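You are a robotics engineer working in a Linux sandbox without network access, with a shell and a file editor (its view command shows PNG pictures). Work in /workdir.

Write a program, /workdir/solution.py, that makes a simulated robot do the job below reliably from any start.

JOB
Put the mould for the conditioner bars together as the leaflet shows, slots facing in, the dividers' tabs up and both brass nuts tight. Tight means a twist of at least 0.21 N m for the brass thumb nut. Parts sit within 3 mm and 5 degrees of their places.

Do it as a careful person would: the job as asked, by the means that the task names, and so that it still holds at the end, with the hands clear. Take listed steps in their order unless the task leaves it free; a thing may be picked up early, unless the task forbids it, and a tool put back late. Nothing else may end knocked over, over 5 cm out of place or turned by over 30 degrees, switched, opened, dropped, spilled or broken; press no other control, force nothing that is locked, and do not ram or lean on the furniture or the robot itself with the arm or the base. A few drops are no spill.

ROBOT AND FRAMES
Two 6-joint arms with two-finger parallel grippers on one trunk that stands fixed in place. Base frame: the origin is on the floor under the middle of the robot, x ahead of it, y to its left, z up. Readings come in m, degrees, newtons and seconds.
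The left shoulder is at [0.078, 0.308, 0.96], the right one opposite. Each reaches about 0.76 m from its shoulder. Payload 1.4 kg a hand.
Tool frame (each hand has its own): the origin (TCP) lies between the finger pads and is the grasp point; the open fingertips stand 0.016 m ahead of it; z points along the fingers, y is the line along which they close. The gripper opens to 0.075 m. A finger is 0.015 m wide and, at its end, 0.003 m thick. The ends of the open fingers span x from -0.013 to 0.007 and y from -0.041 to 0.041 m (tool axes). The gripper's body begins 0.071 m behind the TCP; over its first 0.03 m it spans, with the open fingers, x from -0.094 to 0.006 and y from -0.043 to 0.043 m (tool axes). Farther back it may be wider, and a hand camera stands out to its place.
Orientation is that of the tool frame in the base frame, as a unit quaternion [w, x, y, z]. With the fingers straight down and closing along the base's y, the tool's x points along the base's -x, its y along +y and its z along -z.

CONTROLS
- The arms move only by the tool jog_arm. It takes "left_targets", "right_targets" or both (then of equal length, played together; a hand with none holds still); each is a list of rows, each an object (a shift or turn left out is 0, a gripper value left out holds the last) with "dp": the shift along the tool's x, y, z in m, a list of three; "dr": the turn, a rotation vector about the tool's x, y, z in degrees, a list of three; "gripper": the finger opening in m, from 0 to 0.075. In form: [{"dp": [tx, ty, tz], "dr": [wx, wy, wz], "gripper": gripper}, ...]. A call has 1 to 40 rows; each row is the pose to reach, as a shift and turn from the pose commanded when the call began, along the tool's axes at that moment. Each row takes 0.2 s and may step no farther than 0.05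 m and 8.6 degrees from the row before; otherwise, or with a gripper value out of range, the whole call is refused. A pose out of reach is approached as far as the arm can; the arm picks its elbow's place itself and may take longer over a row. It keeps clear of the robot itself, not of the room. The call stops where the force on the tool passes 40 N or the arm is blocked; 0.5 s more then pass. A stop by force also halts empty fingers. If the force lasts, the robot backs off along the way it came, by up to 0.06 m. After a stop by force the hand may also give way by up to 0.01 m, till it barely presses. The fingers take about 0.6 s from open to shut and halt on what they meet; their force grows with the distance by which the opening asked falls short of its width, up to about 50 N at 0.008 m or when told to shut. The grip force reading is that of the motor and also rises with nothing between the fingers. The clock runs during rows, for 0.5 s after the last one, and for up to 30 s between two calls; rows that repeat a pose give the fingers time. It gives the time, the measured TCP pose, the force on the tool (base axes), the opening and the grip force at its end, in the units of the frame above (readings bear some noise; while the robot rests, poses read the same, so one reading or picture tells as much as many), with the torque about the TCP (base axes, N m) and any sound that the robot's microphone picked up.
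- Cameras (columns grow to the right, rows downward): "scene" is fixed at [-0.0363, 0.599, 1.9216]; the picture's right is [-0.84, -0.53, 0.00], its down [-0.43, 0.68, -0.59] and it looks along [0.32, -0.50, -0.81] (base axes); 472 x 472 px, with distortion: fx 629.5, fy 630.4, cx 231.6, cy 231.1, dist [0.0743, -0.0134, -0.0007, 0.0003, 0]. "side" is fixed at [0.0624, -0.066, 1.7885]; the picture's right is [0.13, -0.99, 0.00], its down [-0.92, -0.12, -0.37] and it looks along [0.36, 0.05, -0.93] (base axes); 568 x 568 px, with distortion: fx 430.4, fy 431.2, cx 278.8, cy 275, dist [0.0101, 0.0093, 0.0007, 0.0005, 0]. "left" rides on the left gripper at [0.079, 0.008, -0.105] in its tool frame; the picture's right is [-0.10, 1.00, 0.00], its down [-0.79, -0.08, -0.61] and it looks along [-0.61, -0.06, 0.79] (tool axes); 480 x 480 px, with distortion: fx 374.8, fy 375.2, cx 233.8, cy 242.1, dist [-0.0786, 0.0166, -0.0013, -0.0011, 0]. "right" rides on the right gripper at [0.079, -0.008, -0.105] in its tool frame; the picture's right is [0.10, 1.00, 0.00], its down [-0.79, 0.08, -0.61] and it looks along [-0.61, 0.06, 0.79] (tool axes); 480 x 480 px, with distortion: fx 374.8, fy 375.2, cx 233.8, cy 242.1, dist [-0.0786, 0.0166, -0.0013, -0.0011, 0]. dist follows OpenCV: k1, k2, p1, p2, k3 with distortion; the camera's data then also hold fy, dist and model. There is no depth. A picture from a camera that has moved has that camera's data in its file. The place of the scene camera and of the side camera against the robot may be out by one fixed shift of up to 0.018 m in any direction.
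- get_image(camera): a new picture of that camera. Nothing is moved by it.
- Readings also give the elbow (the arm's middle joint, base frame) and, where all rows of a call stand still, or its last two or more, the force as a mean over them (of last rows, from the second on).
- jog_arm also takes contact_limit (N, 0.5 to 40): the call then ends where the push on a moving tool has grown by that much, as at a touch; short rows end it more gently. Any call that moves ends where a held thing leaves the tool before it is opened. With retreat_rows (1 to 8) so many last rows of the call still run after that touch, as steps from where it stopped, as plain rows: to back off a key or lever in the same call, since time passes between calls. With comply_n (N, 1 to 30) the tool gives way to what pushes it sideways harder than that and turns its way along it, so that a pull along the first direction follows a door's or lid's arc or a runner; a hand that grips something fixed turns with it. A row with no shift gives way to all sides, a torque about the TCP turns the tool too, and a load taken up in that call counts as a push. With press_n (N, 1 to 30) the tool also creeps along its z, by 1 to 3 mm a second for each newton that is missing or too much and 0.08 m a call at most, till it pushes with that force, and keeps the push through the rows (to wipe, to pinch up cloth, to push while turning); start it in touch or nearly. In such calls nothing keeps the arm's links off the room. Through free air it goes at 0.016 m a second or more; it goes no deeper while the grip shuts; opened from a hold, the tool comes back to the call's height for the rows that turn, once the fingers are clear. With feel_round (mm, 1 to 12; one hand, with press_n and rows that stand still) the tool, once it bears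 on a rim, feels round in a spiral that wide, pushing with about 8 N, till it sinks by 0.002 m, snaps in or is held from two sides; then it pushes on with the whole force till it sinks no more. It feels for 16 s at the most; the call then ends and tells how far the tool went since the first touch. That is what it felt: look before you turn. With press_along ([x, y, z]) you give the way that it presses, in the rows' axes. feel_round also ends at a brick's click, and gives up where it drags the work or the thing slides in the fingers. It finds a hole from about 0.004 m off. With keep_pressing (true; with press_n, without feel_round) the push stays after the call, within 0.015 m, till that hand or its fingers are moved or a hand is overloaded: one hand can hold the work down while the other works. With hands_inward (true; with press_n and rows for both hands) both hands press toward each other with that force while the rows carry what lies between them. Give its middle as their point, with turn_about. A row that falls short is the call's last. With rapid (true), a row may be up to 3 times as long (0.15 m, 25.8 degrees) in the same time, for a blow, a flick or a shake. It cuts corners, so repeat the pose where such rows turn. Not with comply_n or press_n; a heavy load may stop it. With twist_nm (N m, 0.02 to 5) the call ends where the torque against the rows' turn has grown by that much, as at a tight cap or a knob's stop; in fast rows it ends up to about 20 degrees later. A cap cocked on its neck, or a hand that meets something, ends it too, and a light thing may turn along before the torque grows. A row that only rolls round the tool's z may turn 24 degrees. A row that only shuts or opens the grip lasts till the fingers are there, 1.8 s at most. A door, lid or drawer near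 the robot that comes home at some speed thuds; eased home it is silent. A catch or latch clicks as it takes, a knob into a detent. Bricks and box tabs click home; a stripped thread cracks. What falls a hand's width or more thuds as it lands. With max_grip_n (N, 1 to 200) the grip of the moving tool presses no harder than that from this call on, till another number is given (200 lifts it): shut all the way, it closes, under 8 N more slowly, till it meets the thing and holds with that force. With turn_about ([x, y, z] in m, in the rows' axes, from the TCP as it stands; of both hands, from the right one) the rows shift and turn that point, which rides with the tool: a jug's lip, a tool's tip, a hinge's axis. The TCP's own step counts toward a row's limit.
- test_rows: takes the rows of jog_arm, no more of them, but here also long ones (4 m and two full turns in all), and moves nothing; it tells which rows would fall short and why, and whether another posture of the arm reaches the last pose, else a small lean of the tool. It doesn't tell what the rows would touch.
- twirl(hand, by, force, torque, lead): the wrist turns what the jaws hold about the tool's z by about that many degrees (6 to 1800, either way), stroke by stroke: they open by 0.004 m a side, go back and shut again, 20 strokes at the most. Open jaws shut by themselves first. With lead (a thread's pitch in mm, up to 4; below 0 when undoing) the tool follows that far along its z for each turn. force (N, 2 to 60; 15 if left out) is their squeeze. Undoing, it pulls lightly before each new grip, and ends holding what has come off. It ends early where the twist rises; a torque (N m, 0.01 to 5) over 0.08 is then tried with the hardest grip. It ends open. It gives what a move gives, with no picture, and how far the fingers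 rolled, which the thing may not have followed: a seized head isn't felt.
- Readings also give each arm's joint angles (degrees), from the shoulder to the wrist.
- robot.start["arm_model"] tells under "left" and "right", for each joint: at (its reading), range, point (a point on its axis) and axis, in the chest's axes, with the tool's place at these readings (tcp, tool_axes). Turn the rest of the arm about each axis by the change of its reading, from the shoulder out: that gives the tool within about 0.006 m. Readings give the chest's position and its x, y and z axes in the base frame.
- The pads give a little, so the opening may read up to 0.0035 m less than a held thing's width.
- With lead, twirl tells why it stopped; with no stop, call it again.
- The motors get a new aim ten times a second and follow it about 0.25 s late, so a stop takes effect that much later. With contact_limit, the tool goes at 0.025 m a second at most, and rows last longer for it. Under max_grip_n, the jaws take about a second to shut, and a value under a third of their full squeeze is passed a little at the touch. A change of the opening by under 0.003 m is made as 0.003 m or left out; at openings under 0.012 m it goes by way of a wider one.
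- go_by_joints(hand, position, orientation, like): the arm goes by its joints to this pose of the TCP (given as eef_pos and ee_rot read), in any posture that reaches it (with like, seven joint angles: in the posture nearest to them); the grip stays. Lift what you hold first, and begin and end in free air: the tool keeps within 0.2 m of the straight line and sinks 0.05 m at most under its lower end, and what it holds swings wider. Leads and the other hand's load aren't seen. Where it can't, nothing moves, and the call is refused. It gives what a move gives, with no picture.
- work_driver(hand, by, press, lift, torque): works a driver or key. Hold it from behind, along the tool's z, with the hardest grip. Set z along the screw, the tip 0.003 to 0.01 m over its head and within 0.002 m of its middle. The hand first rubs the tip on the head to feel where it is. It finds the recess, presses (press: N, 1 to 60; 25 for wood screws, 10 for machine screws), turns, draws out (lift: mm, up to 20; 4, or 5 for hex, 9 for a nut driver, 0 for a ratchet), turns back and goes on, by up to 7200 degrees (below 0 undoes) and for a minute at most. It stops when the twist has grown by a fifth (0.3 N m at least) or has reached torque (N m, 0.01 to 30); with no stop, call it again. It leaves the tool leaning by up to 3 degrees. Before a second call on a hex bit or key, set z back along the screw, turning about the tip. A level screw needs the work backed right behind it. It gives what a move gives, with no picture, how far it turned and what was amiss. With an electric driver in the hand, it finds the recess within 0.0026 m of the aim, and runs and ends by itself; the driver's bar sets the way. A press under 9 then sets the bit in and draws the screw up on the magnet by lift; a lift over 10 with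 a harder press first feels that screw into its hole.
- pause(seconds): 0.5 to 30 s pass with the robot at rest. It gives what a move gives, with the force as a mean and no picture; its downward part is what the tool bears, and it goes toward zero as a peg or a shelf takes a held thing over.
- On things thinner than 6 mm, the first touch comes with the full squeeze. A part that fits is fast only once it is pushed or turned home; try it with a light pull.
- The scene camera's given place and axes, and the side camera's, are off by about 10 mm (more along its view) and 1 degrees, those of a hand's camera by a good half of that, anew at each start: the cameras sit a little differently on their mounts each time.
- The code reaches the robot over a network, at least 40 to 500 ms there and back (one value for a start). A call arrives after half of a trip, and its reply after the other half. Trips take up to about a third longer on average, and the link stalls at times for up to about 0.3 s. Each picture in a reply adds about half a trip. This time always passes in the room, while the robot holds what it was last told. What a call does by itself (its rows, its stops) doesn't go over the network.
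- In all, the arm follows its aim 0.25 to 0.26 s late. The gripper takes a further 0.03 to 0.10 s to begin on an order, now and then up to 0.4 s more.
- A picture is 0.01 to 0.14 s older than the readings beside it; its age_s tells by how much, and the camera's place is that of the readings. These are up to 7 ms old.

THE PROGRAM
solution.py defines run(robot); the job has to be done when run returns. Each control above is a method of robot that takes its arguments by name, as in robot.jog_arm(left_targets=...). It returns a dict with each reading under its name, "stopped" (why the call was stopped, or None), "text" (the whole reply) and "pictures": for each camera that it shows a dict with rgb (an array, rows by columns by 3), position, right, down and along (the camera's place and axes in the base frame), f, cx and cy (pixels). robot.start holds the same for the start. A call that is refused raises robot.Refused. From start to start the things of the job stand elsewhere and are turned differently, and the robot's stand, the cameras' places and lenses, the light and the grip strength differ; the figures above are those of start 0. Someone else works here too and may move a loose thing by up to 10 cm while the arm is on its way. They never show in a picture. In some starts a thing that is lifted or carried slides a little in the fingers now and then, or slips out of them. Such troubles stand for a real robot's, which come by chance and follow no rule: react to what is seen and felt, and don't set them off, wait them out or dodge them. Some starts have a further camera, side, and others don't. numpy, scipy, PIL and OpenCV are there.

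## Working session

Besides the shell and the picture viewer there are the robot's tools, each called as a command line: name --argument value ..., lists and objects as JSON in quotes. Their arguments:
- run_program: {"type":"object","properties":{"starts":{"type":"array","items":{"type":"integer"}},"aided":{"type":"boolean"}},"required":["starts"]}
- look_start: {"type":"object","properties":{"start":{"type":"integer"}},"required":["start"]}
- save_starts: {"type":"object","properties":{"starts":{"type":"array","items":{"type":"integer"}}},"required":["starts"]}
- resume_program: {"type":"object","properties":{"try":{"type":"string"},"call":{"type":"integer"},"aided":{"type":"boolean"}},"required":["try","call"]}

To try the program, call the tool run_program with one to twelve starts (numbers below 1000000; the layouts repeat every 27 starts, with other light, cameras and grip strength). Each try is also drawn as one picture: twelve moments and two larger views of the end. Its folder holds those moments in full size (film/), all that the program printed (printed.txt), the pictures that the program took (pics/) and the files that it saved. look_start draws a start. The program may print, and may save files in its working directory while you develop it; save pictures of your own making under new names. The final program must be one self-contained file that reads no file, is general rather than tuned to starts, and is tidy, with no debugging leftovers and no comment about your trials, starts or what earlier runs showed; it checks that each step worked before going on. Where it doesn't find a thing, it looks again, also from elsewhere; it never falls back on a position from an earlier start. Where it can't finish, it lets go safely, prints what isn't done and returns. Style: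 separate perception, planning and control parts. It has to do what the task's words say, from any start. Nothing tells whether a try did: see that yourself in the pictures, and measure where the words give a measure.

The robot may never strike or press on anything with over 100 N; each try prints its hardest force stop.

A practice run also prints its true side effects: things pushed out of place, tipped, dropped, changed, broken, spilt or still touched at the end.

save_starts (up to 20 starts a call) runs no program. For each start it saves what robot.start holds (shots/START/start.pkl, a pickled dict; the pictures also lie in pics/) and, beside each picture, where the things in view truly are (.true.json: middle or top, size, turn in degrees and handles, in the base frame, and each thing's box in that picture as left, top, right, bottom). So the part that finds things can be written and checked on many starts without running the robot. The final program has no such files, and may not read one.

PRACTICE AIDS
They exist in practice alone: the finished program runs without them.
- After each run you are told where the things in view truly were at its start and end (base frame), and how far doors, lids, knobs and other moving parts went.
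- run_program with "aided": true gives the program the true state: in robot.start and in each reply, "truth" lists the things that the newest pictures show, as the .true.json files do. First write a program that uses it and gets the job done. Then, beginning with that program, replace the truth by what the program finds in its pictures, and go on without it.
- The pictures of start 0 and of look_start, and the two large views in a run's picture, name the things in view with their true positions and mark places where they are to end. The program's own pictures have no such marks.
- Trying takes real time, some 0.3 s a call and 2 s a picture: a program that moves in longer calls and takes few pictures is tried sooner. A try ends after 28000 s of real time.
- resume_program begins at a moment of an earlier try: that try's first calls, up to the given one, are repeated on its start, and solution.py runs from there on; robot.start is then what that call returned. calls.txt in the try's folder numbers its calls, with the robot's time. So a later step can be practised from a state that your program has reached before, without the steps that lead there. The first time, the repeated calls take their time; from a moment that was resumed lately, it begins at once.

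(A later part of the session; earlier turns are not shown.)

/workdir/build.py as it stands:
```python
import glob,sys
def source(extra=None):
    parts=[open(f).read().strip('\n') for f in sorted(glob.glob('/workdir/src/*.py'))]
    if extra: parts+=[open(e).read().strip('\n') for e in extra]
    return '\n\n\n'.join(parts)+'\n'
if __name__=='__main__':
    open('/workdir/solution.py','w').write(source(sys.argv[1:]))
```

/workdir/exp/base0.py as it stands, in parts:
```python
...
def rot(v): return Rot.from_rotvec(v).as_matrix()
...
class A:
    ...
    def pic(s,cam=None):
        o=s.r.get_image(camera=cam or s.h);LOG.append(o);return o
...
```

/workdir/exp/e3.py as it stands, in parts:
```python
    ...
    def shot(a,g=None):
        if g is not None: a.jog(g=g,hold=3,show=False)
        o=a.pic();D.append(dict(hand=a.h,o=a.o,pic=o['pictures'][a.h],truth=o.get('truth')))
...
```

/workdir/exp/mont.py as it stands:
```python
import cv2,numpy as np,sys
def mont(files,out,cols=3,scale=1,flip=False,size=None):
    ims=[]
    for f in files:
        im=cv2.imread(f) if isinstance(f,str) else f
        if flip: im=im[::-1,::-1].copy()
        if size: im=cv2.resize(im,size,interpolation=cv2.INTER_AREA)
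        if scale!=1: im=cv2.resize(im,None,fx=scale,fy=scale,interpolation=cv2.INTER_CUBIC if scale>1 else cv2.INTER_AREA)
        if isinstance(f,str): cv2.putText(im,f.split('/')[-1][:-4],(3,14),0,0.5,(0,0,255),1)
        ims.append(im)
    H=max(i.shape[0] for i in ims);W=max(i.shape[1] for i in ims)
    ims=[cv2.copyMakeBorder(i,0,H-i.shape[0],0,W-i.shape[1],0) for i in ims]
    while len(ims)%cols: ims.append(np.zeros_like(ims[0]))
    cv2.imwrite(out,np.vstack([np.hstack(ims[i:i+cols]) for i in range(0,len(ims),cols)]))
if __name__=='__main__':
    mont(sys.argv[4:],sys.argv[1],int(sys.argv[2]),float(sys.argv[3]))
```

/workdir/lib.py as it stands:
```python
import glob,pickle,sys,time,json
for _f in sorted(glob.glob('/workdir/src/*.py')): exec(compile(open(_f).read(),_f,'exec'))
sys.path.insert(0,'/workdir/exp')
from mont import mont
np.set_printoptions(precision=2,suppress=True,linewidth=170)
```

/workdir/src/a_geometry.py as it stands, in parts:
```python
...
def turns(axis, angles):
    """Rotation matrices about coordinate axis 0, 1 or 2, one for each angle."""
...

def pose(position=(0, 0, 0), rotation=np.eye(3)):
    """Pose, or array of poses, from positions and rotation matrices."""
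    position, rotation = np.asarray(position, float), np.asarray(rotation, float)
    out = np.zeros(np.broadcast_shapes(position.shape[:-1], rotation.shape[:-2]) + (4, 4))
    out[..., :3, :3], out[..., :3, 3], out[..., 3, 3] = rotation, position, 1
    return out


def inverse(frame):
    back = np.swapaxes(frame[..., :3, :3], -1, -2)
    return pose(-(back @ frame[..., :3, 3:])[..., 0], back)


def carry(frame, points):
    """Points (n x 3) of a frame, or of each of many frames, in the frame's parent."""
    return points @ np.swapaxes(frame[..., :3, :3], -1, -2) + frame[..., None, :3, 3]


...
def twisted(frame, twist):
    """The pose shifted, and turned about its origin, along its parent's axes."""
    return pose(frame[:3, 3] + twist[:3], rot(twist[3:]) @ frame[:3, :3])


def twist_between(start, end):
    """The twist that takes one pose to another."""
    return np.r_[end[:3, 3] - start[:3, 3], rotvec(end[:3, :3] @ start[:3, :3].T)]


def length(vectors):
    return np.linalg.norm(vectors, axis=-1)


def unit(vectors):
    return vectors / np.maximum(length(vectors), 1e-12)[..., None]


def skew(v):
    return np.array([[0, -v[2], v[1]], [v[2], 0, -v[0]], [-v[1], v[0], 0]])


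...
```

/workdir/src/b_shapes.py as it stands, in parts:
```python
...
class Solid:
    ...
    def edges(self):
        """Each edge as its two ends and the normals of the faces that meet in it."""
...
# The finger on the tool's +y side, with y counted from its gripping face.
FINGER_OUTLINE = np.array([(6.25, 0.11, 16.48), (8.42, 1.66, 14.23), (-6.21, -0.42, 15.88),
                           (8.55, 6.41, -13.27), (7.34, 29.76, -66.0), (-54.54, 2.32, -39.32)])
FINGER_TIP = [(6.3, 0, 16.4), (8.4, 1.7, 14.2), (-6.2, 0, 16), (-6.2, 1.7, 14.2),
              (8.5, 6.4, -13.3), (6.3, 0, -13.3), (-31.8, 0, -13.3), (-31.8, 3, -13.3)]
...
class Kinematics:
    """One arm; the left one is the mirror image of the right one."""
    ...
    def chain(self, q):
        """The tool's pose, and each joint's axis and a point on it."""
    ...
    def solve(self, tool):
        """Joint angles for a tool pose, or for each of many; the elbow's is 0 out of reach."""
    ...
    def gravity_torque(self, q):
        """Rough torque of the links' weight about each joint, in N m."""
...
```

```bash
cd /workdir/src && cat > c_picture.py <<'E'
# ======================================================================================
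# Perception: pictures and materials
# ======================================================================================

def blur(image, sigma):
    return cv2.GaussianBlur(image, (0, 0), sigma)


def sample(image, pixels, outside=0.0):
    """Bilinear values of an image at pixel positions (... x 2) of any shape."""
    flat = pixels.reshape(-1, 2).astype(np.float32)
    grid = np.resize(flat, (len(flat) // 1024 + 1, 1024, 2))
    values = cv2.remap(image, grid, None, cv2.INTER_LINEAR, borderValue=(outside,) * 4)
    return values.reshape((-1,) + image.shape[2:])[:len(flat)].reshape(
        pixels.shape[:-1] + image.shape[2:])


def above(value, threshold, softness):
    """A soft step from 0 to 1."""
    return np.clip(0.5 + (value - threshold) / (2 * softness), 0, 1)


def chroma(rgb):
    """The logarithms of red over green and of blue over green."""
    logs = np.log(rgb + 4)
    return logs[..., 0] - logs[..., 1], logs[..., 2] - logs[..., 1]


def white_samples(rgb):
    """The chroma of some of the bright, nearly grey pixels."""
    small = cv2.resize(rgb, (60, 60), interpolation=cv2.INTER_AREA).astype(np.float32)
    red, blue = chroma(small)
    grey = ((small[..., 1] > 0.65 * np.percentile(small[..., 0], 92))
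            & (abs(red - 0.04) < 0.12) & (abs(blue + 0.08) < 0.2))
    return np.c_[red[grey], blue[grey]]


class Picture:
    """A hand camera's picture, with the state of the arm that took it."""

    def __init__(self, shot, hand, joints, lag, opening, slot, white):
        self.rgb = shot["rgb"].astype(np.float32)
        self.focal = np.array([shot["f"], shot.get("fy", shot["f"])])
        self.centre = np.array([shot["cx"], shot["cy"]])
        self.distortion = np.array(shot.get("dist", np.zeros(5)), float)
        self.size = np.array(self.rgb.shape[1::-1])
        self.hand, self.joints, self.lag, self.opening = hand, joints, lag, opening
        self.slot = slot
        self.materials = self._classify(white)

    def _classify(self, white):
        """For each material, how much each pixel looks like it (0 to 1)."""
        soft = blur(self.rgb, 1.0)
        red, blue = chroma(soft)
        red, blue = red - float(white[0]), blue - float(white[1])
        grey = blur(self.rgb.mean(2), 0.7)
        light = grey / np.percentile(soft[..., 0], 92)
        neutral = above(-abs(blur(red, 1.5)), -0.13, 0.04) * above(-abs(blur(blue, 1.5)), -0.22, 0.06)
        speckle = blur(np.minimum(abs(light - cv2.medianBlur(light, 5))
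                                  + abs(light - blur(light, 3)), 0.1), 4)
        shade = cv2.morphologyEx(light, cv2.MORPH_OPEN, np.ones((5, 5)))
        return {
            "pink": above(red, 0.2, 0.06) * above(blue + 0.1 * red, -0.17, 0.06),
            "green": above(-red, 0.15, 0.08) * above(-blue, 0.15, 0.08),
            "brass": above(-blue - 1.5 * red, 0.3, 0.1) * above(red, 0.0, 0.05) * above(-blue, 0.55, 0.1),
            "brown": above(red + 0.3 * blue, 0.17, 0.04) * above(-blue, 0.25, 0.06),
            "board": above(-red - 0.3 * blue, -0.17, 0.04) * above(-blue, 0.2, 0.06) * above(red, 0.1, 0.04),
            "dark": neutral * above(-light, -0.42, 0.08),
            "granite": neutral * above(-shade, -0.5, 0.1) * above(speckle, 0.04, 0.012),
        }

    def project(self, points):
        """Pixels of points given in the camera's frame; far outside for those out of sight."""
        plane = points[..., :2] / np.maximum(points[..., 2:], 1e-6)
        plane = np.clip(plane, -1.5, 1.5)
        return self._distort(plane) * self.focal + self.centre

    def rays(self, pixels):
        """Unit directions, in the camera's frame, of pixels."""
        wanted = (pixels - self.centre) / self.focal
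        plane = wanted
        for _ in range(5):
            plane = plane + wanted - self._distort(plane)
        return unit(np.concatenate([plane, np.ones_like(plane[..., :1])], -1))

    def _distort(self, plane):
        k1, k2, p1, p2, _ = self.distortion
        x, y = plane[..., 0], plane[..., 1]
        r2 = x * x + y * y
        gain = 1 + k1 * r2 + k2 * r2 * r2
        return np.stack([x * gain + 2 * p1 * x * y + p2 * (r2 + 2 * x * x),
                         y * gain + p1 * (r2 + 2 * y * y) + 2 * p2 * x * y], -1)

    def shows(self, pixels, margin=6):
        return ((pixels > margin) & (pixels < self.size - 1 - margin)).all(-1)


def cast(placed, rays):
    """For rays from the origin, the range to the first solid and that solid's material.

    placed lists shapes with their poses in the frame of the rays.
    """
    ranges = np.full(len(rays), np.inf)
    materials = np.full(len(rays), "", dtype="U8")
    for shape, frame in placed:
        eye = -frame[:3, 3] @ frame[:3, :3]
        local = rays @ frame[:3, :3]
        for solid in shape.solids:
            reach = length(solid.centre - eye) ** 2 - solid.radius ** 2
            near = np.flatnonzero(local @ (solid.centre - eye) > (np.sqrt(reach) if reach > 0 else -1))
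            if not len(near):
                continue
            slope = local[near] @ solid.planes[:, :3].T + 1e-12
            crossing = -(solid.planes[:, :3] @ eye + solid.planes[:, 3]) / slope
            enter = np.where(slope < 0, crossing, -np.inf).max(1)
            leave = np.where(slope > 0, crossing, np.inf).min(1)
            hit = (enter < leave) & (enter > 0) & (enter < ranges[near])
            ranges[near[hit]], materials[near[hit]] = enter[hit], solid.material
    return ranges, materials


# ======================================================================================
# Perception: fitting a shape to a picture
# ======================================================================================

@dataclass
class Outline:
    """The visible edge points of a shape in a picture."""
    pixels: np.ndarray
    normals: np.ndarray
    motion: np.ndarray      # pixels per unit of the shape's twist, in the camera's axes
    inward: np.ndarray      # +1 or -1 where only that side is of the shape's material, else 0


@dataclass
class Fit:
    frame: np.ndarray           # the shape's pose in the camera's frame
    information: np.ndarray     # inverse covariance that the picture adds to that pose
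    count: int                  # edge points in sight
    edges: float                # share of them that lie on an edge of the picture
    colour: float               # share of the visible faces that have the right colour
    contrast: float             # how well the outline parts that colour from others
    surprise: float             # distance from the prior, in standard deviations


def trace(picture, shape, frame, others, most=260):
    """The outline of a shape at a pose in the camera's frame, with others in the way."""
    turn = frame[:3, :3]
    points = carry(frame, shape.points)
    facing = [-(unit(points) * (normals @ turn.T)).sum(1)
              for normals in (shape.normals_a, shape.normals_b)]
    bend = (shape.normals_a * shape.normals_b).sum(1)
    rounded = (bend > 0.9) & (bend < 0.9999)
    chosen = np.where(rounded, facing[0] * facing[1] < 0, np.maximum(*facing) > 0.06)
    chosen = np.flatnonzero(chosen & picture.shows(picture.project(points)))
    points = points[chosen]
    pixels = picture.project(points)
    per_metre = np.stack([(picture.project(points + 1e-5 * axis) - pixels) / 1e-5
                          for axis in (X, Y, Z)], -1)
    along = np.einsum("nij,nj->ni", per_metre, shape.tangents[chosen] @ turn.T)
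    normals = unit(along[:, ::-1] * (1, -1))
    foreshortening = length(along) * points[:, 2] / picture.focal[0]
    keep = np.flatnonzero(foreshortening > (np.arange(len(points)) * 0.618034) % 1 * 0.8 + 0.1)
    keep = keep[np.linspace(0, len(keep) - 1, min(len(keep), 4 * most)).astype(int)]
    placed = others + [(shape, frame)]
    keep = keep[cast(placed, unit(points[keep]))[0] > length(points[keep]) - 0.8 * MM]
    keep = keep[np.linspace(0, len(keep) - 1, min(len(keep), most)).astype(int)]
    beside = pixels[keep] + np.array([2.5, -2.5])[:, None, None] * normals[keep]
    rays = picture.rays(beside).reshape(-1, 3)
    own = (cast(placed, rays)[1] == shape.material).reshape(2, -1)
    covered = (cast(others, rays)[0].reshape(2, -1) < length(points[keep]) - 4 * MM).any(0)
    keep, own = keep[~covered], own[:, ~covered]
    lever = points[keep] - frame[:3, 3]
    motion = np.concatenate([per_metre[keep], np.cross(lever[:, None], per_metre[keep])], -1)
    return Outline(pixels[keep], normals[keep], motion, own[0] * 1.0 - own[1])


def search(score, spread, rounds, count=700):
    """Maximises a score of whitened parameters, with a unit normal prior, by shrinking clouds.

    score takes the candidates and the present cloud's root covariance.
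    """
    mean, root = np.zeros(len(spread)), spread
    for _ in range(rounds):
        cloud = mean + RANDOM.standard_normal((count, len(mean))) @ root.T
        cloud[0] = mean
        order = np.argsort((cloud ** 2).sum(1) / 2 - score(cloud, root))
        elite = cloud[order[:count // 25]]
        mean = cloud[order[0]]
        scatter = (elite - mean).T @ (elite - mean) / len(elite)
        root = np.linalg.cholesky(0.8 * scatter + 0.12 * root @ root.T)
    return mean


def align_by_colour(picture, material, outline, root, offset):
    """A coarse twist that lays the outline on the border of the material's colour."""
    border = np.flatnonzero(outline.inward)
    border = border[np.linspace(0, len(border) - 1, min(len(border), 90)).astype(int)]
    motion = outline.motion[border] @ root
    inward = outline.normals[border] * outline.inward[border, None]
    pixels = outline.pixels[border] - motion @ offset
    layers = {width: blur(picture.materials[material], width) for width in (1, 2, 4, 8)}

    def score(cloud, cloud_root):
        stray = np.sqrt(((motion @ cloud_root) ** 2).sum((1, 2)).mean())
        width = max(w for w in layers if w <= max(stray / 3, 1))
        moved = pixels + np.einsum("nij,cj->cni", motion, cloud)
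        step = (sample(layers[width], moved + (width + 1) * inward)
                - sample(layers[width], moved - (width + 1) * inward))
        return 120 * step.mean(1)

    return search(score, 1.4 * np.eye(6), 9)


def edge_profiles(picture, material, outline, reach):
    """Across each edge point, in half pixels: the picture's gradient, and the colour's step."""
    offsets = np.arange(-2 * reach - 4, 2 * reach + 5) / 2
    tangents = outline.normals[:, ::-1] * (1, -1)
    grid = (outline.pixels[:, None, None] + offsets[:, None, None] * outline.normals[:, None, None]
            + np.arange(-3, 3.1, 1.5)[:, None] * tangents[:, None, None])
    grid = np.clip(grid, 0, picture.size - 1)
    colours = sample(picture.rgb, grid).mean(2)
    change = colours[:, 6:-2] - colours[:, 2:-6] + colours[:, 5:-3] - colours[:, 3:-5]
    grey = change.mean(2)
    gradient = np.sqrt(grey ** 2 + 0.5 * ((change - grey[..., None]) ** 2).sum(2)) / 1.5
    share = sample(picture.materials[material], grid).mean(2)
    return gradient, (share[:, 8:] - share[:, :-8]) * outline.inward[:, None]


def align_by_edges(picture, material, outline, root, offset):
    """A twist, good to about a pixel, that lays the outline on the picture's edges."""
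    motion = np.einsum("ni,nij->nj", outline.normals, outline.motion) @ root
    stray = np.sqrt((motion ** 2).sum(1)).max()
    reach = int(np.clip(3 * stray, 4, 16))
    gradient, step = edge_profiles(picture, material, outline, reach)
    response = gradient / (gradient + 14) + 0.6 * step
    response = np.pad(response - response.mean(1, keepdims=True), ((0, 0), (1, 1)))
    rows = np.arange(len(motion))

    def score(cloud, _):
        columns = np.rint(2 * ((cloud - offset) @ motion.T + reach)).astype(int) + 1
        return min(1.0, 120 / len(rows)) * response[
            rows, np.clip(columns, 0, response.shape[1] - 1)].sum(1)

    narrow = np.linalg.inv(np.eye(6) / 2 + motion.T @ motion / len(rows) / (reach / 2.5) ** 2)
    return search(lambda cloud, r: score(cloud + offset, r) - cloud @ offset,
                  np.linalg.cholesky(narrow), 7) + offset


def nearest_edges(picture, material, outline):
    """For each edge point, the offset of the picture's edge near it and that edge's weight."""
    reach = 3
    gradient, step = edge_profiles(picture, material, outline, reach)
    offsets = np.arange(-2 * reach, 2 * reach + 1) / 2
    inner = gradient[:, 1:-1]
    peaks = (inner >= gradient[:, :-2]) & (inner > gradient[:, 2:])
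    merit = peaks * np.sqrt(inner) * np.exp(-offsets[1:-1] ** 2 / 6) * (1 + step[:, 1:-1].clip(0))
    best = merit.argmax(1) + 1
    before, peak, after = (gradient[np.arange(len(best)), best + k] for k in (-1, 0, 1))
    fraction = np.clip((before - after) / np.minimum(2 * (before + after - 2 * peak), -1e-6), -1, 1)
    return offsets[best] + fraction / 2, (merit.max(1) > 0) * above(peak, 11, 7)


def colour_share(picture, shape, frame, others):
    """The share of a shape's visible faces that have its material's colour."""
    points = carry(frame, shape.skin[::max(1, len(shape.skin) // 400)])
    points = points[picture.shows(picture.project(points))]
    ranges, materials = cast(others + [(shape, frame)], unit(points))
    seen = points[(ranges > length(points) - 0.5 * MM) & (materials == shape.material)]
    return sample(picture.materials[shape.material], picture.project(seen)).mean() if len(seen) else 0.0


def fit_shape(picture, shape, frame, covariance, others):
    """Fits a shape's pose, given a prior in the camera's frame; None if little of it shows."""
    root = np.linalg.cholesky(covariance)
    offset = np.zeros(6)
    material = shape.material

    def retrace():
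        return trace(picture, shape, twisted(frame, root @ offset), others)

    outline = retrace()
    for _ in range(2):
        if np.count_nonzero(outline.inward) < 10:
            break
        stray = np.sqrt(((outline.motion @ root) ** 2).sum((1, 2)).mean())
        if stray < 4:
            break
        before, offset = offset, align_by_colour(picture, material, outline, root, offset)
        jump = length(outline.motion @ root @ (offset - before)).mean()
        outline = retrace()
        if jump < 8:
            break
    if len(outline.pixels) < 12:
        return None
    offset = align_by_edges(picture, material, outline, root, offset)
    for _ in range(2):
        outline = retrace()
        if len(outline.pixels) < 12:
            return None
        motion = np.einsum("ni,nij->nj", outline.normals, outline.motion)
        misses, strengths = nearest_edges(picture, material, outline)
        design, wanted = motion @ root, misses + motion @ root @ offset
        for scale in (1.5, 1.0, 0.7, 0.7, 0.7):
            errors = wanted - design @ offset
            weights = strengths / (1 + (errors / scale) ** 2) ** 2
            weights *= min(1.0, 50 / max(weights.sum(), 1)) / 0.6 ** 2
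            offset = np.linalg.solve(np.eye(6) + design.T * weights @ design,
                                     design.T * weights @ wanted)
    fitted = twisted(frame, root @ offset)
    step = edge_profiles(picture, material, outline, 0)[1][:, 0]
    return Fit(fitted, motion.T * weights @ motion, len(errors),
               float((strengths * (abs(errors) < 1.0)).mean()),
               float(colour_share(picture, shape, fitted, others)),
               float(step.sum() / max(np.count_nonzero(outline.inward), 1)), float(length(offset)))
E
cat > d_estimate.py <<'E'
# ======================================================================================
# Perception: the joint estimate of arms, cameras and parts
# ======================================================================================

PLAY = np.array([0.16, 0.1, 0.1, 0.1, 0.15, 0.12]) * DEG
JOINT_NOISE = np.array([0.07, 0.1, 0.1, 0.12, 0.12, 0.12]) * DEG
PICTURE_SLOTS = 30


def nominal_eye(hand):
    """A hand camera's designed pose in its tool frame."""
    eye = pose((0.0793, -0.0079, -0.1045), rot(np.array([-30.55, -27.75, 81.12]) * DEG))
    if hand == "left":
        eye = np.diag([1.0, -1, 1, 1]) @ eye @ np.diag([-1.0, 1, 1, 1])
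    return eye


def spread(shift, turn):
    """Covariance of a twist from standard deviations in millimetres and degrees."""
    return np.diag(np.r_[np.broadcast_to(shift, 3) * MM, np.broadcast_to(turn, 3) * DEG] ** 2)


def lever_matrix(offset):
    """Takes a twist about one point to the same twist about that point plus an offset."""
    return np.block([[np.eye(3), -skew(offset)], [np.zeros((3, 3)), np.eye(3)]])


def both(rotation):
    """Turns a twist."""
    return np.kron(np.eye(2), rotation[:3, :3])


@dataclass(eq=False)
class Body:
    """A part. Its pose is kept in its parent's frame: the room (None), a hand or the base."""
    shape: Shape
    frame: np.ndarray
    block: slice
    parent: object = None
    seat: np.ndarray = None     # its place on the base, once it has been put there


@dataclass
class ArmState:
    """What is known of one arm. The slices point into the estimate's state."""
    kinematics: Kinematics
    eye: np.ndarray
    mount: slice
    offsets: slice
    flex: slice
    play: slice
    noise: slice
    joints: np.ndarray = None
    lag: np.ndarray = field(default_factory=lambda: np.zeros(6))
    opening: float = 0.075
    whites: list = field(default_factory=list)


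class Estimate:
    """An extended Kalman filter over the arms' errors, the camera mounts and the parts.

    A joint's true angle is its reading plus an offset, flex under the arm's weight, play
    that trails its last motion, and a rest that changes as it moves. Each of the latest
    pictures keeps its own copy of that rest.
    """

    def __init__(self):
        self.values, self.covariance = np.zeros(0), np.zeros((0, 0))
        self.bodies, self.spare_blocks, self.taken = [], [], 0
        self.arms = {hand: ArmState(
            Kinematics(hand), nominal_eye(hand),
            mount=self._grow(spread(6, 0.7)),
            offsets=self._grow(np.diag(np.array([1, 1, 1.5, 2.5, 2.5, 2.5]) * DEG) ** 2),
            flex=self._grow(np.diag(np.array([1e-3, 0.1, 0.1, 0.4, 0.4, 0.4]) * DEG) ** 2),
            play=self._grow(np.diag(PLAY / 2) ** 2),
            noise=self._grow(np.diag(JOINT_NOISE) ** 2)) for hand in HANDS}
        self.slots = [self._grow(np.zeros((6, 6))) for _ in range(PICTURE_SLOTS)]

    def _grow(self, covariance):
        start = len(self.values)
        self.values = np.r_[self.values, np.zeros(6)]
        self.covariance = np.pad(self.covariance, (0, 6))
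        self.covariance[start:, start:] = covariance
        return slice(start, start + 6)

    def _restate(self, block, jacobian, added):
        """Makes a block a linear function of the state, plus noise."""
        rows = jacobian @ self.covariance
        self.covariance[block], self.covariance[:, block] = rows, rows.T
        self.covariance[block, block] = rows @ jacobian.T + added

    def _select(self, block, matrix=np.eye(6)):
        out = np.zeros((6, len(self.values)))
        out[:, block] = matrix
        return out

    # ---- arms and cameras

    def note_joints(self, hand, joints):
        """Follows an arm to new readings of its joints."""
        arm = self.arms[hand]
        if arm.joints is not None:
            change = joints - arm.joints
            arm.lag = np.clip(arm.lag - np.where(abs(change) > 0.1 * DEG, change, 0) / PLAY, -1, 1)
            kept = np.exp(-abs(change) / (3 * DEG) - length(change) / (30 * DEG))
            self.values[arm.noise] *= kept
            self._restate(arm.noise, self._select(arm.noise, np.diag(kept)),
                          np.diag((1 - kept ** 2) * JOINT_NOISE ** 2))
        arm.joints = joints

    def joint_errors(self, hand, joints, lag, noise):
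        arm, values = self.arms[hand], self.values
        return (values[arm.offsets] + values[arm.flex] * arm.kinematics.gravity_torque(joints)
                + (PLAY + values[arm.play]) * lag + values[noise])

    def _tool(self, hand, picture=None, about=None):
        """A tool's true pose, now or at a picture, and its twist's Jacobian about a point."""
        arm = self.arms[hand]
        joints, lag, noise = ((picture.joints, picture.lag, picture.slot)
                              if picture and picture.hand == hand else (arm.joints, arm.lag, arm.noise))
        tool, axes, points = arm.kinematics.chain(joints + self.joint_errors(hand, joints, lag, noise))
        if about is None:
            return tool, None
        screws = np.vstack([np.cross(axes, about - points).T, axes.T])
        jacobian = self._select(arm.offsets, screws) + self._select(noise, screws)
        jacobian[:, arm.flex] = screws * arm.kinematics.gravity_torque(joints)
        jacobian[:, arm.play] = screws * lag
        return tool, jacobian

    def tool(self, hand):
        return self._tool(hand)[0]

    def camera(self, picture):
        return self._tool(picture.hand, picture)[0] @ self.arms[picture.hand].eye

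    def add_picture(self, hand, shot):
        """Makes a Picture of a camera's reply."""
        arm = self.arms[hand]
        given = pose(shot["position"], np.column_stack([shot["right"], shot["down"], shot["along"]]))
        self.note_joints(hand, arm.kinematics.solve(given @ inverse(nominal_eye(hand))))
        slot = self.slots[self.taken % PICTURE_SLOTS]
        self.taken += 1
        self.values[slot] = self.values[arm.noise]
        self._restate(slot, self._select(arm.noise), 0.1 * np.diag(JOINT_NOISE) ** 2)
        if len(arm.whites) < 12:
            arm.whites.append(white_samples(shot["rgb"]))
        whites = np.vstack(arm.whites + [[(0.04, -0.1)]])
        return Picture(shot, hand, arm.joints, arm.lag, arm.opening, slot, np.median(whites, 0))

    # ---- parts

    def _parent(self, parent, picture=None, about=None):
        if parent is None:
            return pose(), np.zeros((6, len(self.values)))
        if parent in HANDS:
            return self._tool(parent, picture, about)
        return self.where(parent), None if about is None else self._jacobian(parent, picture, about)

    def where(self, body, picture=None):
        """A part's pose in the room."""
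        return self._parent(body.parent, picture)[0] @ body.frame

    def _jacobian(self, body, picture, about):
        parent, jacobian = self._parent(body.parent, picture, about)
        own = lever_matrix(about - (parent @ body.frame)[:3, 3]) @ both(parent)
        return jacobian + self._select(body.block, own)

    def add_body(self, shape, frame, covariance):
        block = self.spare_blocks.pop() if self.spare_blocks else self._grow(covariance)
        body = Body(shape, frame, block)
        self.bodies.append(body)
        self.assume(body, None, frame, covariance)
        return body

    def forget(self, body):
        self.bodies.remove(body)
        self.spare_blocks.append(body.block)

    def assume(self, body, parent, frame, covariance):
        """Starts afresh with a part's pose in a parent's frame."""
        body.parent, body.frame = parent, frame
        self._restate(body.block, np.zeros((6, len(self.values))), covariance)

    def reparent(self, body, parent):
        """Lets a part ride with another parent from now on."""
        world = self.where(body)
        frame, jacobian = self._parent(parent, None, world[:3, 3])
        relative = both(frame).T @ (self._jacobian(body, None, world[:3, 3]) - jacobian)
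        self._restate(body.block, relative, 0)
        body.parent, body.frame = parent, inverse(frame) @ world

    def loosen(self, body, covariance):
        """Allows for a part having moved, along its parent's axes."""
        self.covariance[body.block, body.block] += covariance

    def _correct(self, change):
        self.values += change
        for arm in self.arms.values():
            arm.eye = twisted(arm.eye, change[arm.mount])
        for body in self.bodies:
            body.frame = twisted(body.frame, change[body.block])

    # ---- measurements

    def scenery(self, picture, without=None):
        """The gripper and the parts, with their poses in a picture's camera frame."""
        to_camera = inverse(self.camera(picture))
        from_tool = inverse(self.arms[picture.hand].eye)
        placed = [(finger, from_tool @ pose(s * picture.opening / 2 * Y))
                  for finger, s in zip(FINGERS, (-1, 1))] + [(PALM, from_tool)]
        return placed + [(body.shape, to_camera @ self.where(body, picture))
                         for body in self.bodies if body is not without]

    def relative(self, picture, body):
        """A part's pose in a picture's camera frame, and the Jacobian of its twist there."""
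        arm = self.arms[picture.hand]
        world = self.where(body, picture)
        tool, moving = self._tool(picture.hand, picture, world[:3, 3])
        camera = tool @ arm.eye
        moving = moving + self._select(
            arm.mount, lever_matrix(world[:3, 3] - camera[:3, 3]) @ both(tool))
        return (inverse(camera) @ world,
                both(camera).T @ (self._jacobian(body, picture, world[:3, 3]) - moving))

    def _prior(self, jacobian):
        return jacobian @ self.covariance @ jacobian.T + spread(0.15, 0.1)

    def fit(self, picture, body, others=None):
        """Fits a part to a picture, without changing the estimate."""
        frame, jacobian = self.relative(picture, body)
        if others is None:
            others = self.scenery(picture, body)
        return fit_shape(picture, body.shape, frame, self._prior(jacobian), others)

    def accept(self, picture, body, fit):
        """Takes a fit into the estimate."""
        frame, jacobian = self.relative(picture, body)
        prior = self._prior(jacobian)
        gain = self.covariance @ jacobian.T @ np.linalg.inv(prior)
        target = twisted(frame, jacobian @ gain @ twist_between(frame, fit.frame))
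        self._correct(gain @ twist_between(frame, fit.frame))
        self._correct(gain @ twist_between(self.relative(picture, body)[0], target))
        posterior = np.linalg.solve(np.eye(6) + prior @ fit.information, prior)
        self.covariance -= gain @ (prior - posterior) @ gain.T
        self.covariance = (self.covariance + self.covariance.T) / 2
E
cd /workdir; cat > dev.py <<'E'
from lib import *
def draw(pic,placed,scale=2,others=None,col=(0,255,0),g=0.75):
    im=(255*(pic.rgb[...,::-1]/255)**g).astype('u1');im=cv2.resize(im,None,fx=scale,fy=scale,interpolation=cv2.INTER_CUBIC)
    for i,(s,f) in enumerate(placed):
        o=trace(pic,s,f,[p for j,p in enumerate(placed) if j!=i],most=500)
        for u,w in zip(o.pixels,o.inward):
            cv2.circle(im,tuple(np.rint(((u+.5)*scale-.5)*16).astype(int)),12,(0,255,0) if w else (255,255,0),-1,cv2.LINE_AA,4)
    return im
def show(E,pic,scale=2): return draw(pic,E.scenery(pic),scale)
NAMES={'mould base':BASE,'slotted side':SIDE,'end wall':WALL,'pink divider':DIVIDER,'clamp bar':BAR,'brass thumb nut':NUT}
def truth_pose(t):
    s=NAMES[t['name']];R=turns(2,(t['yaw']+(90 if s in(WALL,DIVIDER,BAR) else 0))*DEG)
    return s,pose(np.array(t['centre'])-R@s.centre,R)
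def fs(f): return 'None' if f is None else 'n%3d e%.2f col%.2f con%.2f s%.1f'%(f.count,f.edges,f.colour,f.contrast,f.surprise)
def arm_str(E,h):
    a=E.arms[h];d=twist_between(nominal_eye(h),a.eye)
    return '%s off %s flex %s play %s eye %s %s'%(h[0],E.values[a.offsets]/DEG,E.values[a.flex][1:]/DEG,(PLAY+E.values[a.play])/DEG,(d[:3]/MM).round(1),d[3:]/DEG)
E
python3 - <<'E'
from dev import *
ims=[]
for s in (3,17):
    D=pickle.load(open(f'runs/006_start{s}/D.pkl','rb'));E=Estimate()
    for d in [D[3],D[5],D[12]]:
        h=d['hand'];E.arms[h].opening=d['o'][h+'_grip_width'];t=time.time();p=E.add_picture(h,d['pic']);m=p.materials
        c=sum(m[k][...,None]*np.array(v) for k,v in dict(pink=(200,100,255),green=(0,255,0),brass=(0,255,255),brown=(0,0,255),board=(0,70,100),dark=(255,0,0),granite=(255,255,255)).items())
        ims+=[p.rgb[...,::-1].astype('u1'),c.clip(0,255).astype('u1')]
print(time.time()-t)
mont(ims,'v/a.png',4,0.8)
E
```

```text
0.04020214080810547
```

View /workdir/v/a.png

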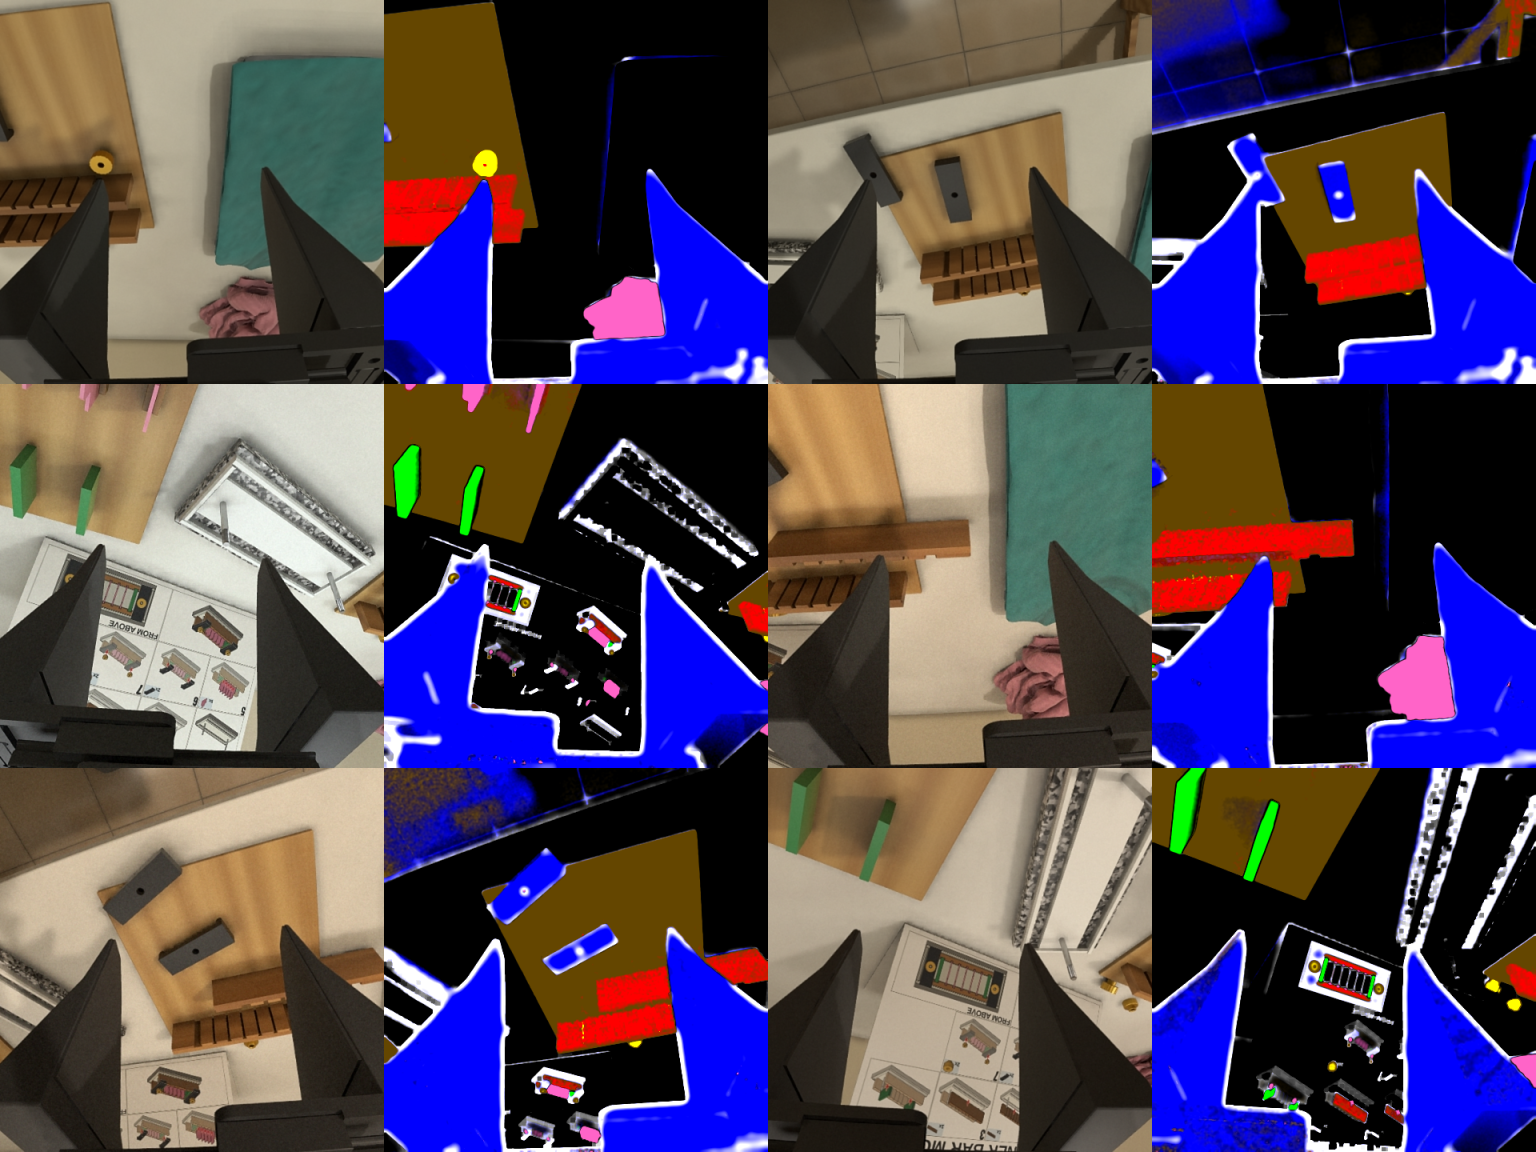

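```bash
cd /workdir; ls src
python3 - <<'E'
import re
s=open('src/b_shapes.py').read()
s=s.replace('''FINGER_OUTLINE = np.array([(6.25, 0.11, 16.48), (8.42, 1.66, 14.23), (-6.21, -0.42, 15.88),
                           (8.55, 6.41, -13.27), (7.34, 29.76, -66.0), (-54.54, 2.32, -39.32)])
''','''# Its silhouette in the hand camera runs through these corners.
FINGER_OUTLINE = np.array([(-54.54, 2.32, -39.32), (-6.21, -0.42, 15.88), (6.25, 0.11, 16.48),
                           (8.42, 1.66, 14.23), (8.55, 6.41, -13.27), (7.7, 22.7, -50.0)])
''')
open('src/b_shapes.py','w').write(s)
s=open('src/c_picture.py').read()
s=s.replace('''    per_metre = np.stack([(picture.project(points + 1e-5 * axis) - pixels) / 1e-5
                          for axis in (X, Y, Z)], -1)
''','''    per_metre = picture.pixels_per_metre(points)
''')
s=s.replace('''    def rays(self, pixels):''','''    def pixels_per_metre(self, points):
        """The Jacobian of the projection at each point."""
        pixels = self.project(points)
        return np.stack([(self.project(points + 1e-5 * axis) - pixels) / 1e-5
                         for axis in (X, Y, Z)], -1)

    def rays(self, pixels):''')
i=s.index('def fit_shape(')
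s=s[:i]+'''def fit_outline(picture, material, tracer, frame, covariance):
    """Fits a pose, given its prior in the camera's frame and what traces the outline at a pose.

    Gives None if little of the outline shows.
    """
    root = np.linalg.cholesky(covariance)
    offset = np.zeros(6)
    outline = tracer(frame)
    for _ in range(2):
        if (np.count_nonzero(outline.inward) < 10
                or ((outline.motion @ root) ** 2).sum((1, 2)).mean() < 4 ** 2):
            break
        before, offset = offset, align_by_colour(picture, material, outline, root, offset)
        jump = length(outline.motion @ root @ (offset - before)).mean()
        outline = tracer(twisted(frame, root @ offset))
        if jump < 8:
            break
    if len(outline.pixels) < 12:
        return None
    offset = align_by_edges(picture, material, outline, root, offset)
    for _ in range(2):
        outline = tracer(twisted(frame, root @ offset))
        if len(outline.pixels) < 12:
            return None
        motion = np.einsum("ni,nij->nj", outline.normals, outline.motion)
        misses, strengths = nearest_edges(picture, material, outline)
        design, wanted = motion @ root, misses + motion @ root @ offset
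        for scale in (1.5, 1.0, 0.7, 0.7, 0.7):
            errors = wanted - design @ offset
            weights = strengths / (1 + (errors / scale) ** 2) ** 2
            weights *= min(1.0, 50 / max(weights.sum(), 1)) / 0.6 ** 2
            offset = np.linalg.solve(np.eye(6) + design.T * weights @ design,
                                     design.T * weights @ wanted)
    step = edge_profiles(picture, material, outline, 0)[1][:, 0]
    return Fit(twisted(frame, root @ offset), motion.T * weights @ motion, len(errors),
               edges=(strengths * (abs(errors) < 1.0)).mean(),
               contrast=step.sum() / max(np.count_nonzero(outline.inward), 1),
               surprise=length(offset))


def fit_shape(picture, shape, frame, covariance, others):
    fit = fit_outline(picture, shape.material, lambda at: trace(picture, shape, at, others),
                      frame, covariance)
    if fit:
        fit.colour = colour_share(picture, shape, fit.frame, others)
    return fit


def trace_fingers(picture, tool):
    """The silhouette of both fingers, for the tool's pose in the camera's frame."""
    points, tangents, inward = [], [], []
    for s in (-1, 1):
        corners = (FINGER_OUTLINE * MM + picture.opening / 2 * Y) * (1, s, 1)
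        for start, end, count in zip(corners, corners[1:], (30, 5, 3, 16, 20)):
            points += [start + (end - start) * t for t in np.linspace(0, 1, count + 4)[2:-2]]
            tangents += [end - start] * count
            inward += [s] * count
    points = carry(tool, np.array(points))
    pixels, per_metre = picture.project(points), picture.pixels_per_metre(points)
    along = np.einsum("nij,nj->ni", per_metre, np.array(tangents) @ tool[:3, :3].T)
    lever = points - tool[:3, 3]
    motion = np.concatenate([per_metre, np.cross(lever[:, None], per_metre)], -1)
    keep = picture.shows(pixels)
    return Outline(pixels[keep], unit(along[:, ::-1] * (1, -1))[keep], motion[keep],
                   -np.array(inward, float)[keep])
'''
s=s.replace('''    colour: float               # share of the visible faces that have the right colour
    contrast: float             # how well the outline parts that colour from others
    surprise: float             # distance from the prior, in standard deviations
''','''    contrast: float             # how well the outline parts the shape's colour from others
    surprise: float             # distance from the prior, in standard deviations
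    colour: float = 0.0         # share of the visible faces that have the shape's colour
''')
open('src/c_picture.py','w').write(s)
s=open('src/d_estimate.py').read()
i=s.index('    def relative(')
s=s[:i]+'''    def relative(self, picture, body):
        """A part's pose in a picture's camera frame, and the Jacobian of its twist there.

        In place of a part, None stands for the camera's own tool.
        """
        arm = self.arms[picture.hand]
        tool = self._tool(picture.hand, picture)[0]
        camera = tool @ arm.eye
        world = self.where(body, picture) if body else tool
        point = world[:3, 3]
        jacobian = -self._select(arm.mount, lever_matrix(point - camera[:3, 3]) @ both(tool))
        if body:
            jacobian += (self._jacobian(body, picture, point)
                         - self._tool(picture.hand, picture, point)[1])
        return inverse(camera) @ world, both(camera).T @ jacobian

    def _prior(self, jacobian):
        return jacobian @ self.covariance @ jacobian.T + spread(0.15, 0.1)

    def fit(self, picture, body):
        """Fits a part to a picture, without changing the estimate."""
        frame, jacobian = self.relative(picture, body)
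        return fit_shape(picture, body.shape, frame, self._prior(jacobian),
                         self.scenery(picture, body))

    def fit_fingers(self, picture):
        frame, jacobian = self.relative(picture, None)
        return fit_outline(picture, "dark", lambda at: trace_fingers(picture, at), frame,
                           self._prior(jacobian))

'''+s[s.index('    def accept('):]
open('src/d_estimate.py','w').write(s)
E
cat > t1.py <<'E'
from dev import *
import sys
s=int(sys.argv[1]);ims=[]
D=pickle.load(open(f'runs/006_start{s}/D.pkl','rb'));E=Estimate();P=[]
T={}
for t in json.load(open(f'shots/{s}/pics/000_scene.true.json'))['things']+[t for d in D for t in d['truth']]:
    if t['name'] in NAMES: T[tuple(t['centre'])]=t
for d in D:
    h=d['hand']
    if h not in HANDS: continue
    E.arms[h].opening=d['o'][h+'_grip_width'];p=E.add_picture(h,d['pic']);P.append(p)
    t=time.time();f=E.fit_fingers(p);print(h,p.opening,fs(f),'%.2f'%(time.time()-t),twist_between(nominal_eye(h),inverse(f.frame))/[MM,MM,MM,DEG,DEG,DEG])
    if f.edges>.5 and f.contrast>0.4 and p.opening>0.02:E.accept(p,None,f)
for h in HANDS:print(arm_str(E,h))
mont([show(E,P[i],1.5) for i in(0,6,14)],'v/a.png',3)
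E
python3 t1.py 3
```

```text
a_geometry.py
b_shapes.py
c_picture.py
d_estimate.py
left 0.0751 n145 e0.95 col0.00 con0.69 s1.6 0.06 [ 4.27  0.62  3.74 -0.37  0.33 -0.73]
left 0.0751 n145 e0.95 col0.00 con0.74 s0.6 0.01 [ 4.38  0.39  3.86 -0.4   0.25 -0.82]
left 0.0751 n145 e0.97 col0.00 con0.96 s0.4 0.01 [ 4.36  0.31  3.87 -0.41  0.27 -0.84]
left 0.0751 n145 e0.93 col0.00 con0.77 s0.2 0.01 [ 4.4   0.31  3.89 -0.41  0.25 -0.84]
left 0.0751 n145 e0.97 col0.00 con0.88 s0.2 0.01 [ 4.37  0.38  3.85 -0.41  0.27 -0.82]
left 0.0349 n148 e0.78 col0.00 con0.74 s3.1 0.01 [ 3.81  0.46  3.67 -0.39  0.3  -0.83]
left 0.0 n148 e0.46 col0.00 con0.41 s2.1 0.01 [ 4.69  0.58  4.25 -0.3   0.12 -0.82]
left 0.0751 n145 e0.97 col0.00 con0.74 s0.6 0.01 [ 4.41  0.32  3.9  -0.41  0.24 -0.84]
right 0.0751 n144 e0.98 col0.00 con0.92 s0.8 0.06 [ 3.66  1.87  2.05 -0.05 -0.18  0.16]
right 0.0751 n144 e0.98 col0.00 con0.88 s0.2 0.01 [ 3.71  1.88  2.07 -0.04 -0.2   0.16]
right 0.0751 n144 e0.95 col0.00 con0.89 s0.2 0.01 [ 3.71  1.83  2.03 -0.05 -0.19  0.15]
right 0.0751 n144 e0.98 col0.00 con0.82 s0.2 0.01 [ 3.72  1.91  2.06 -0.02 -0.21  0.17]
right 0.0751 n144 e0.96 col0.00 con0.75 s0.1 0.01 [ 3.72  1.88  2.06 -0.04 -0.2   0.16]
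right 0.0349 n148 e0.78 col0.00 con0.85 s3.1 0.01 [ 3.18  1.7   1.9  -0.05 -0.18  0.11]
right 0.0 n148 e0.45 col0.00 con0.39 s1.6 0.01 [ 3.99  1.89  2.35 -0.01 -0.33  0.14]
right 0.0749 n144 e0.96 col0.00 con0.78 s0.3 0.01 [ 3.65  1.84  2.09 -0.04 -0.2   0.14]
l off [0. 0. 0. 0. 0. 0.] flex [0. 0. 0. 0. 0.] play [0.16 0.1  0.1  0.1  0.15 0.12] eye [4.3 0.4 3.9] [-0.4   0.26 -0.83]
r off [0. 0. 0. 0. 0. 0.] flex [0. 0. 0. 0. 0.] play [0.16 0.1  0.1  0.1  0.15 0.12] eye [3.6 1.8 2.1] [-0.05 -0.21  0.14]
```

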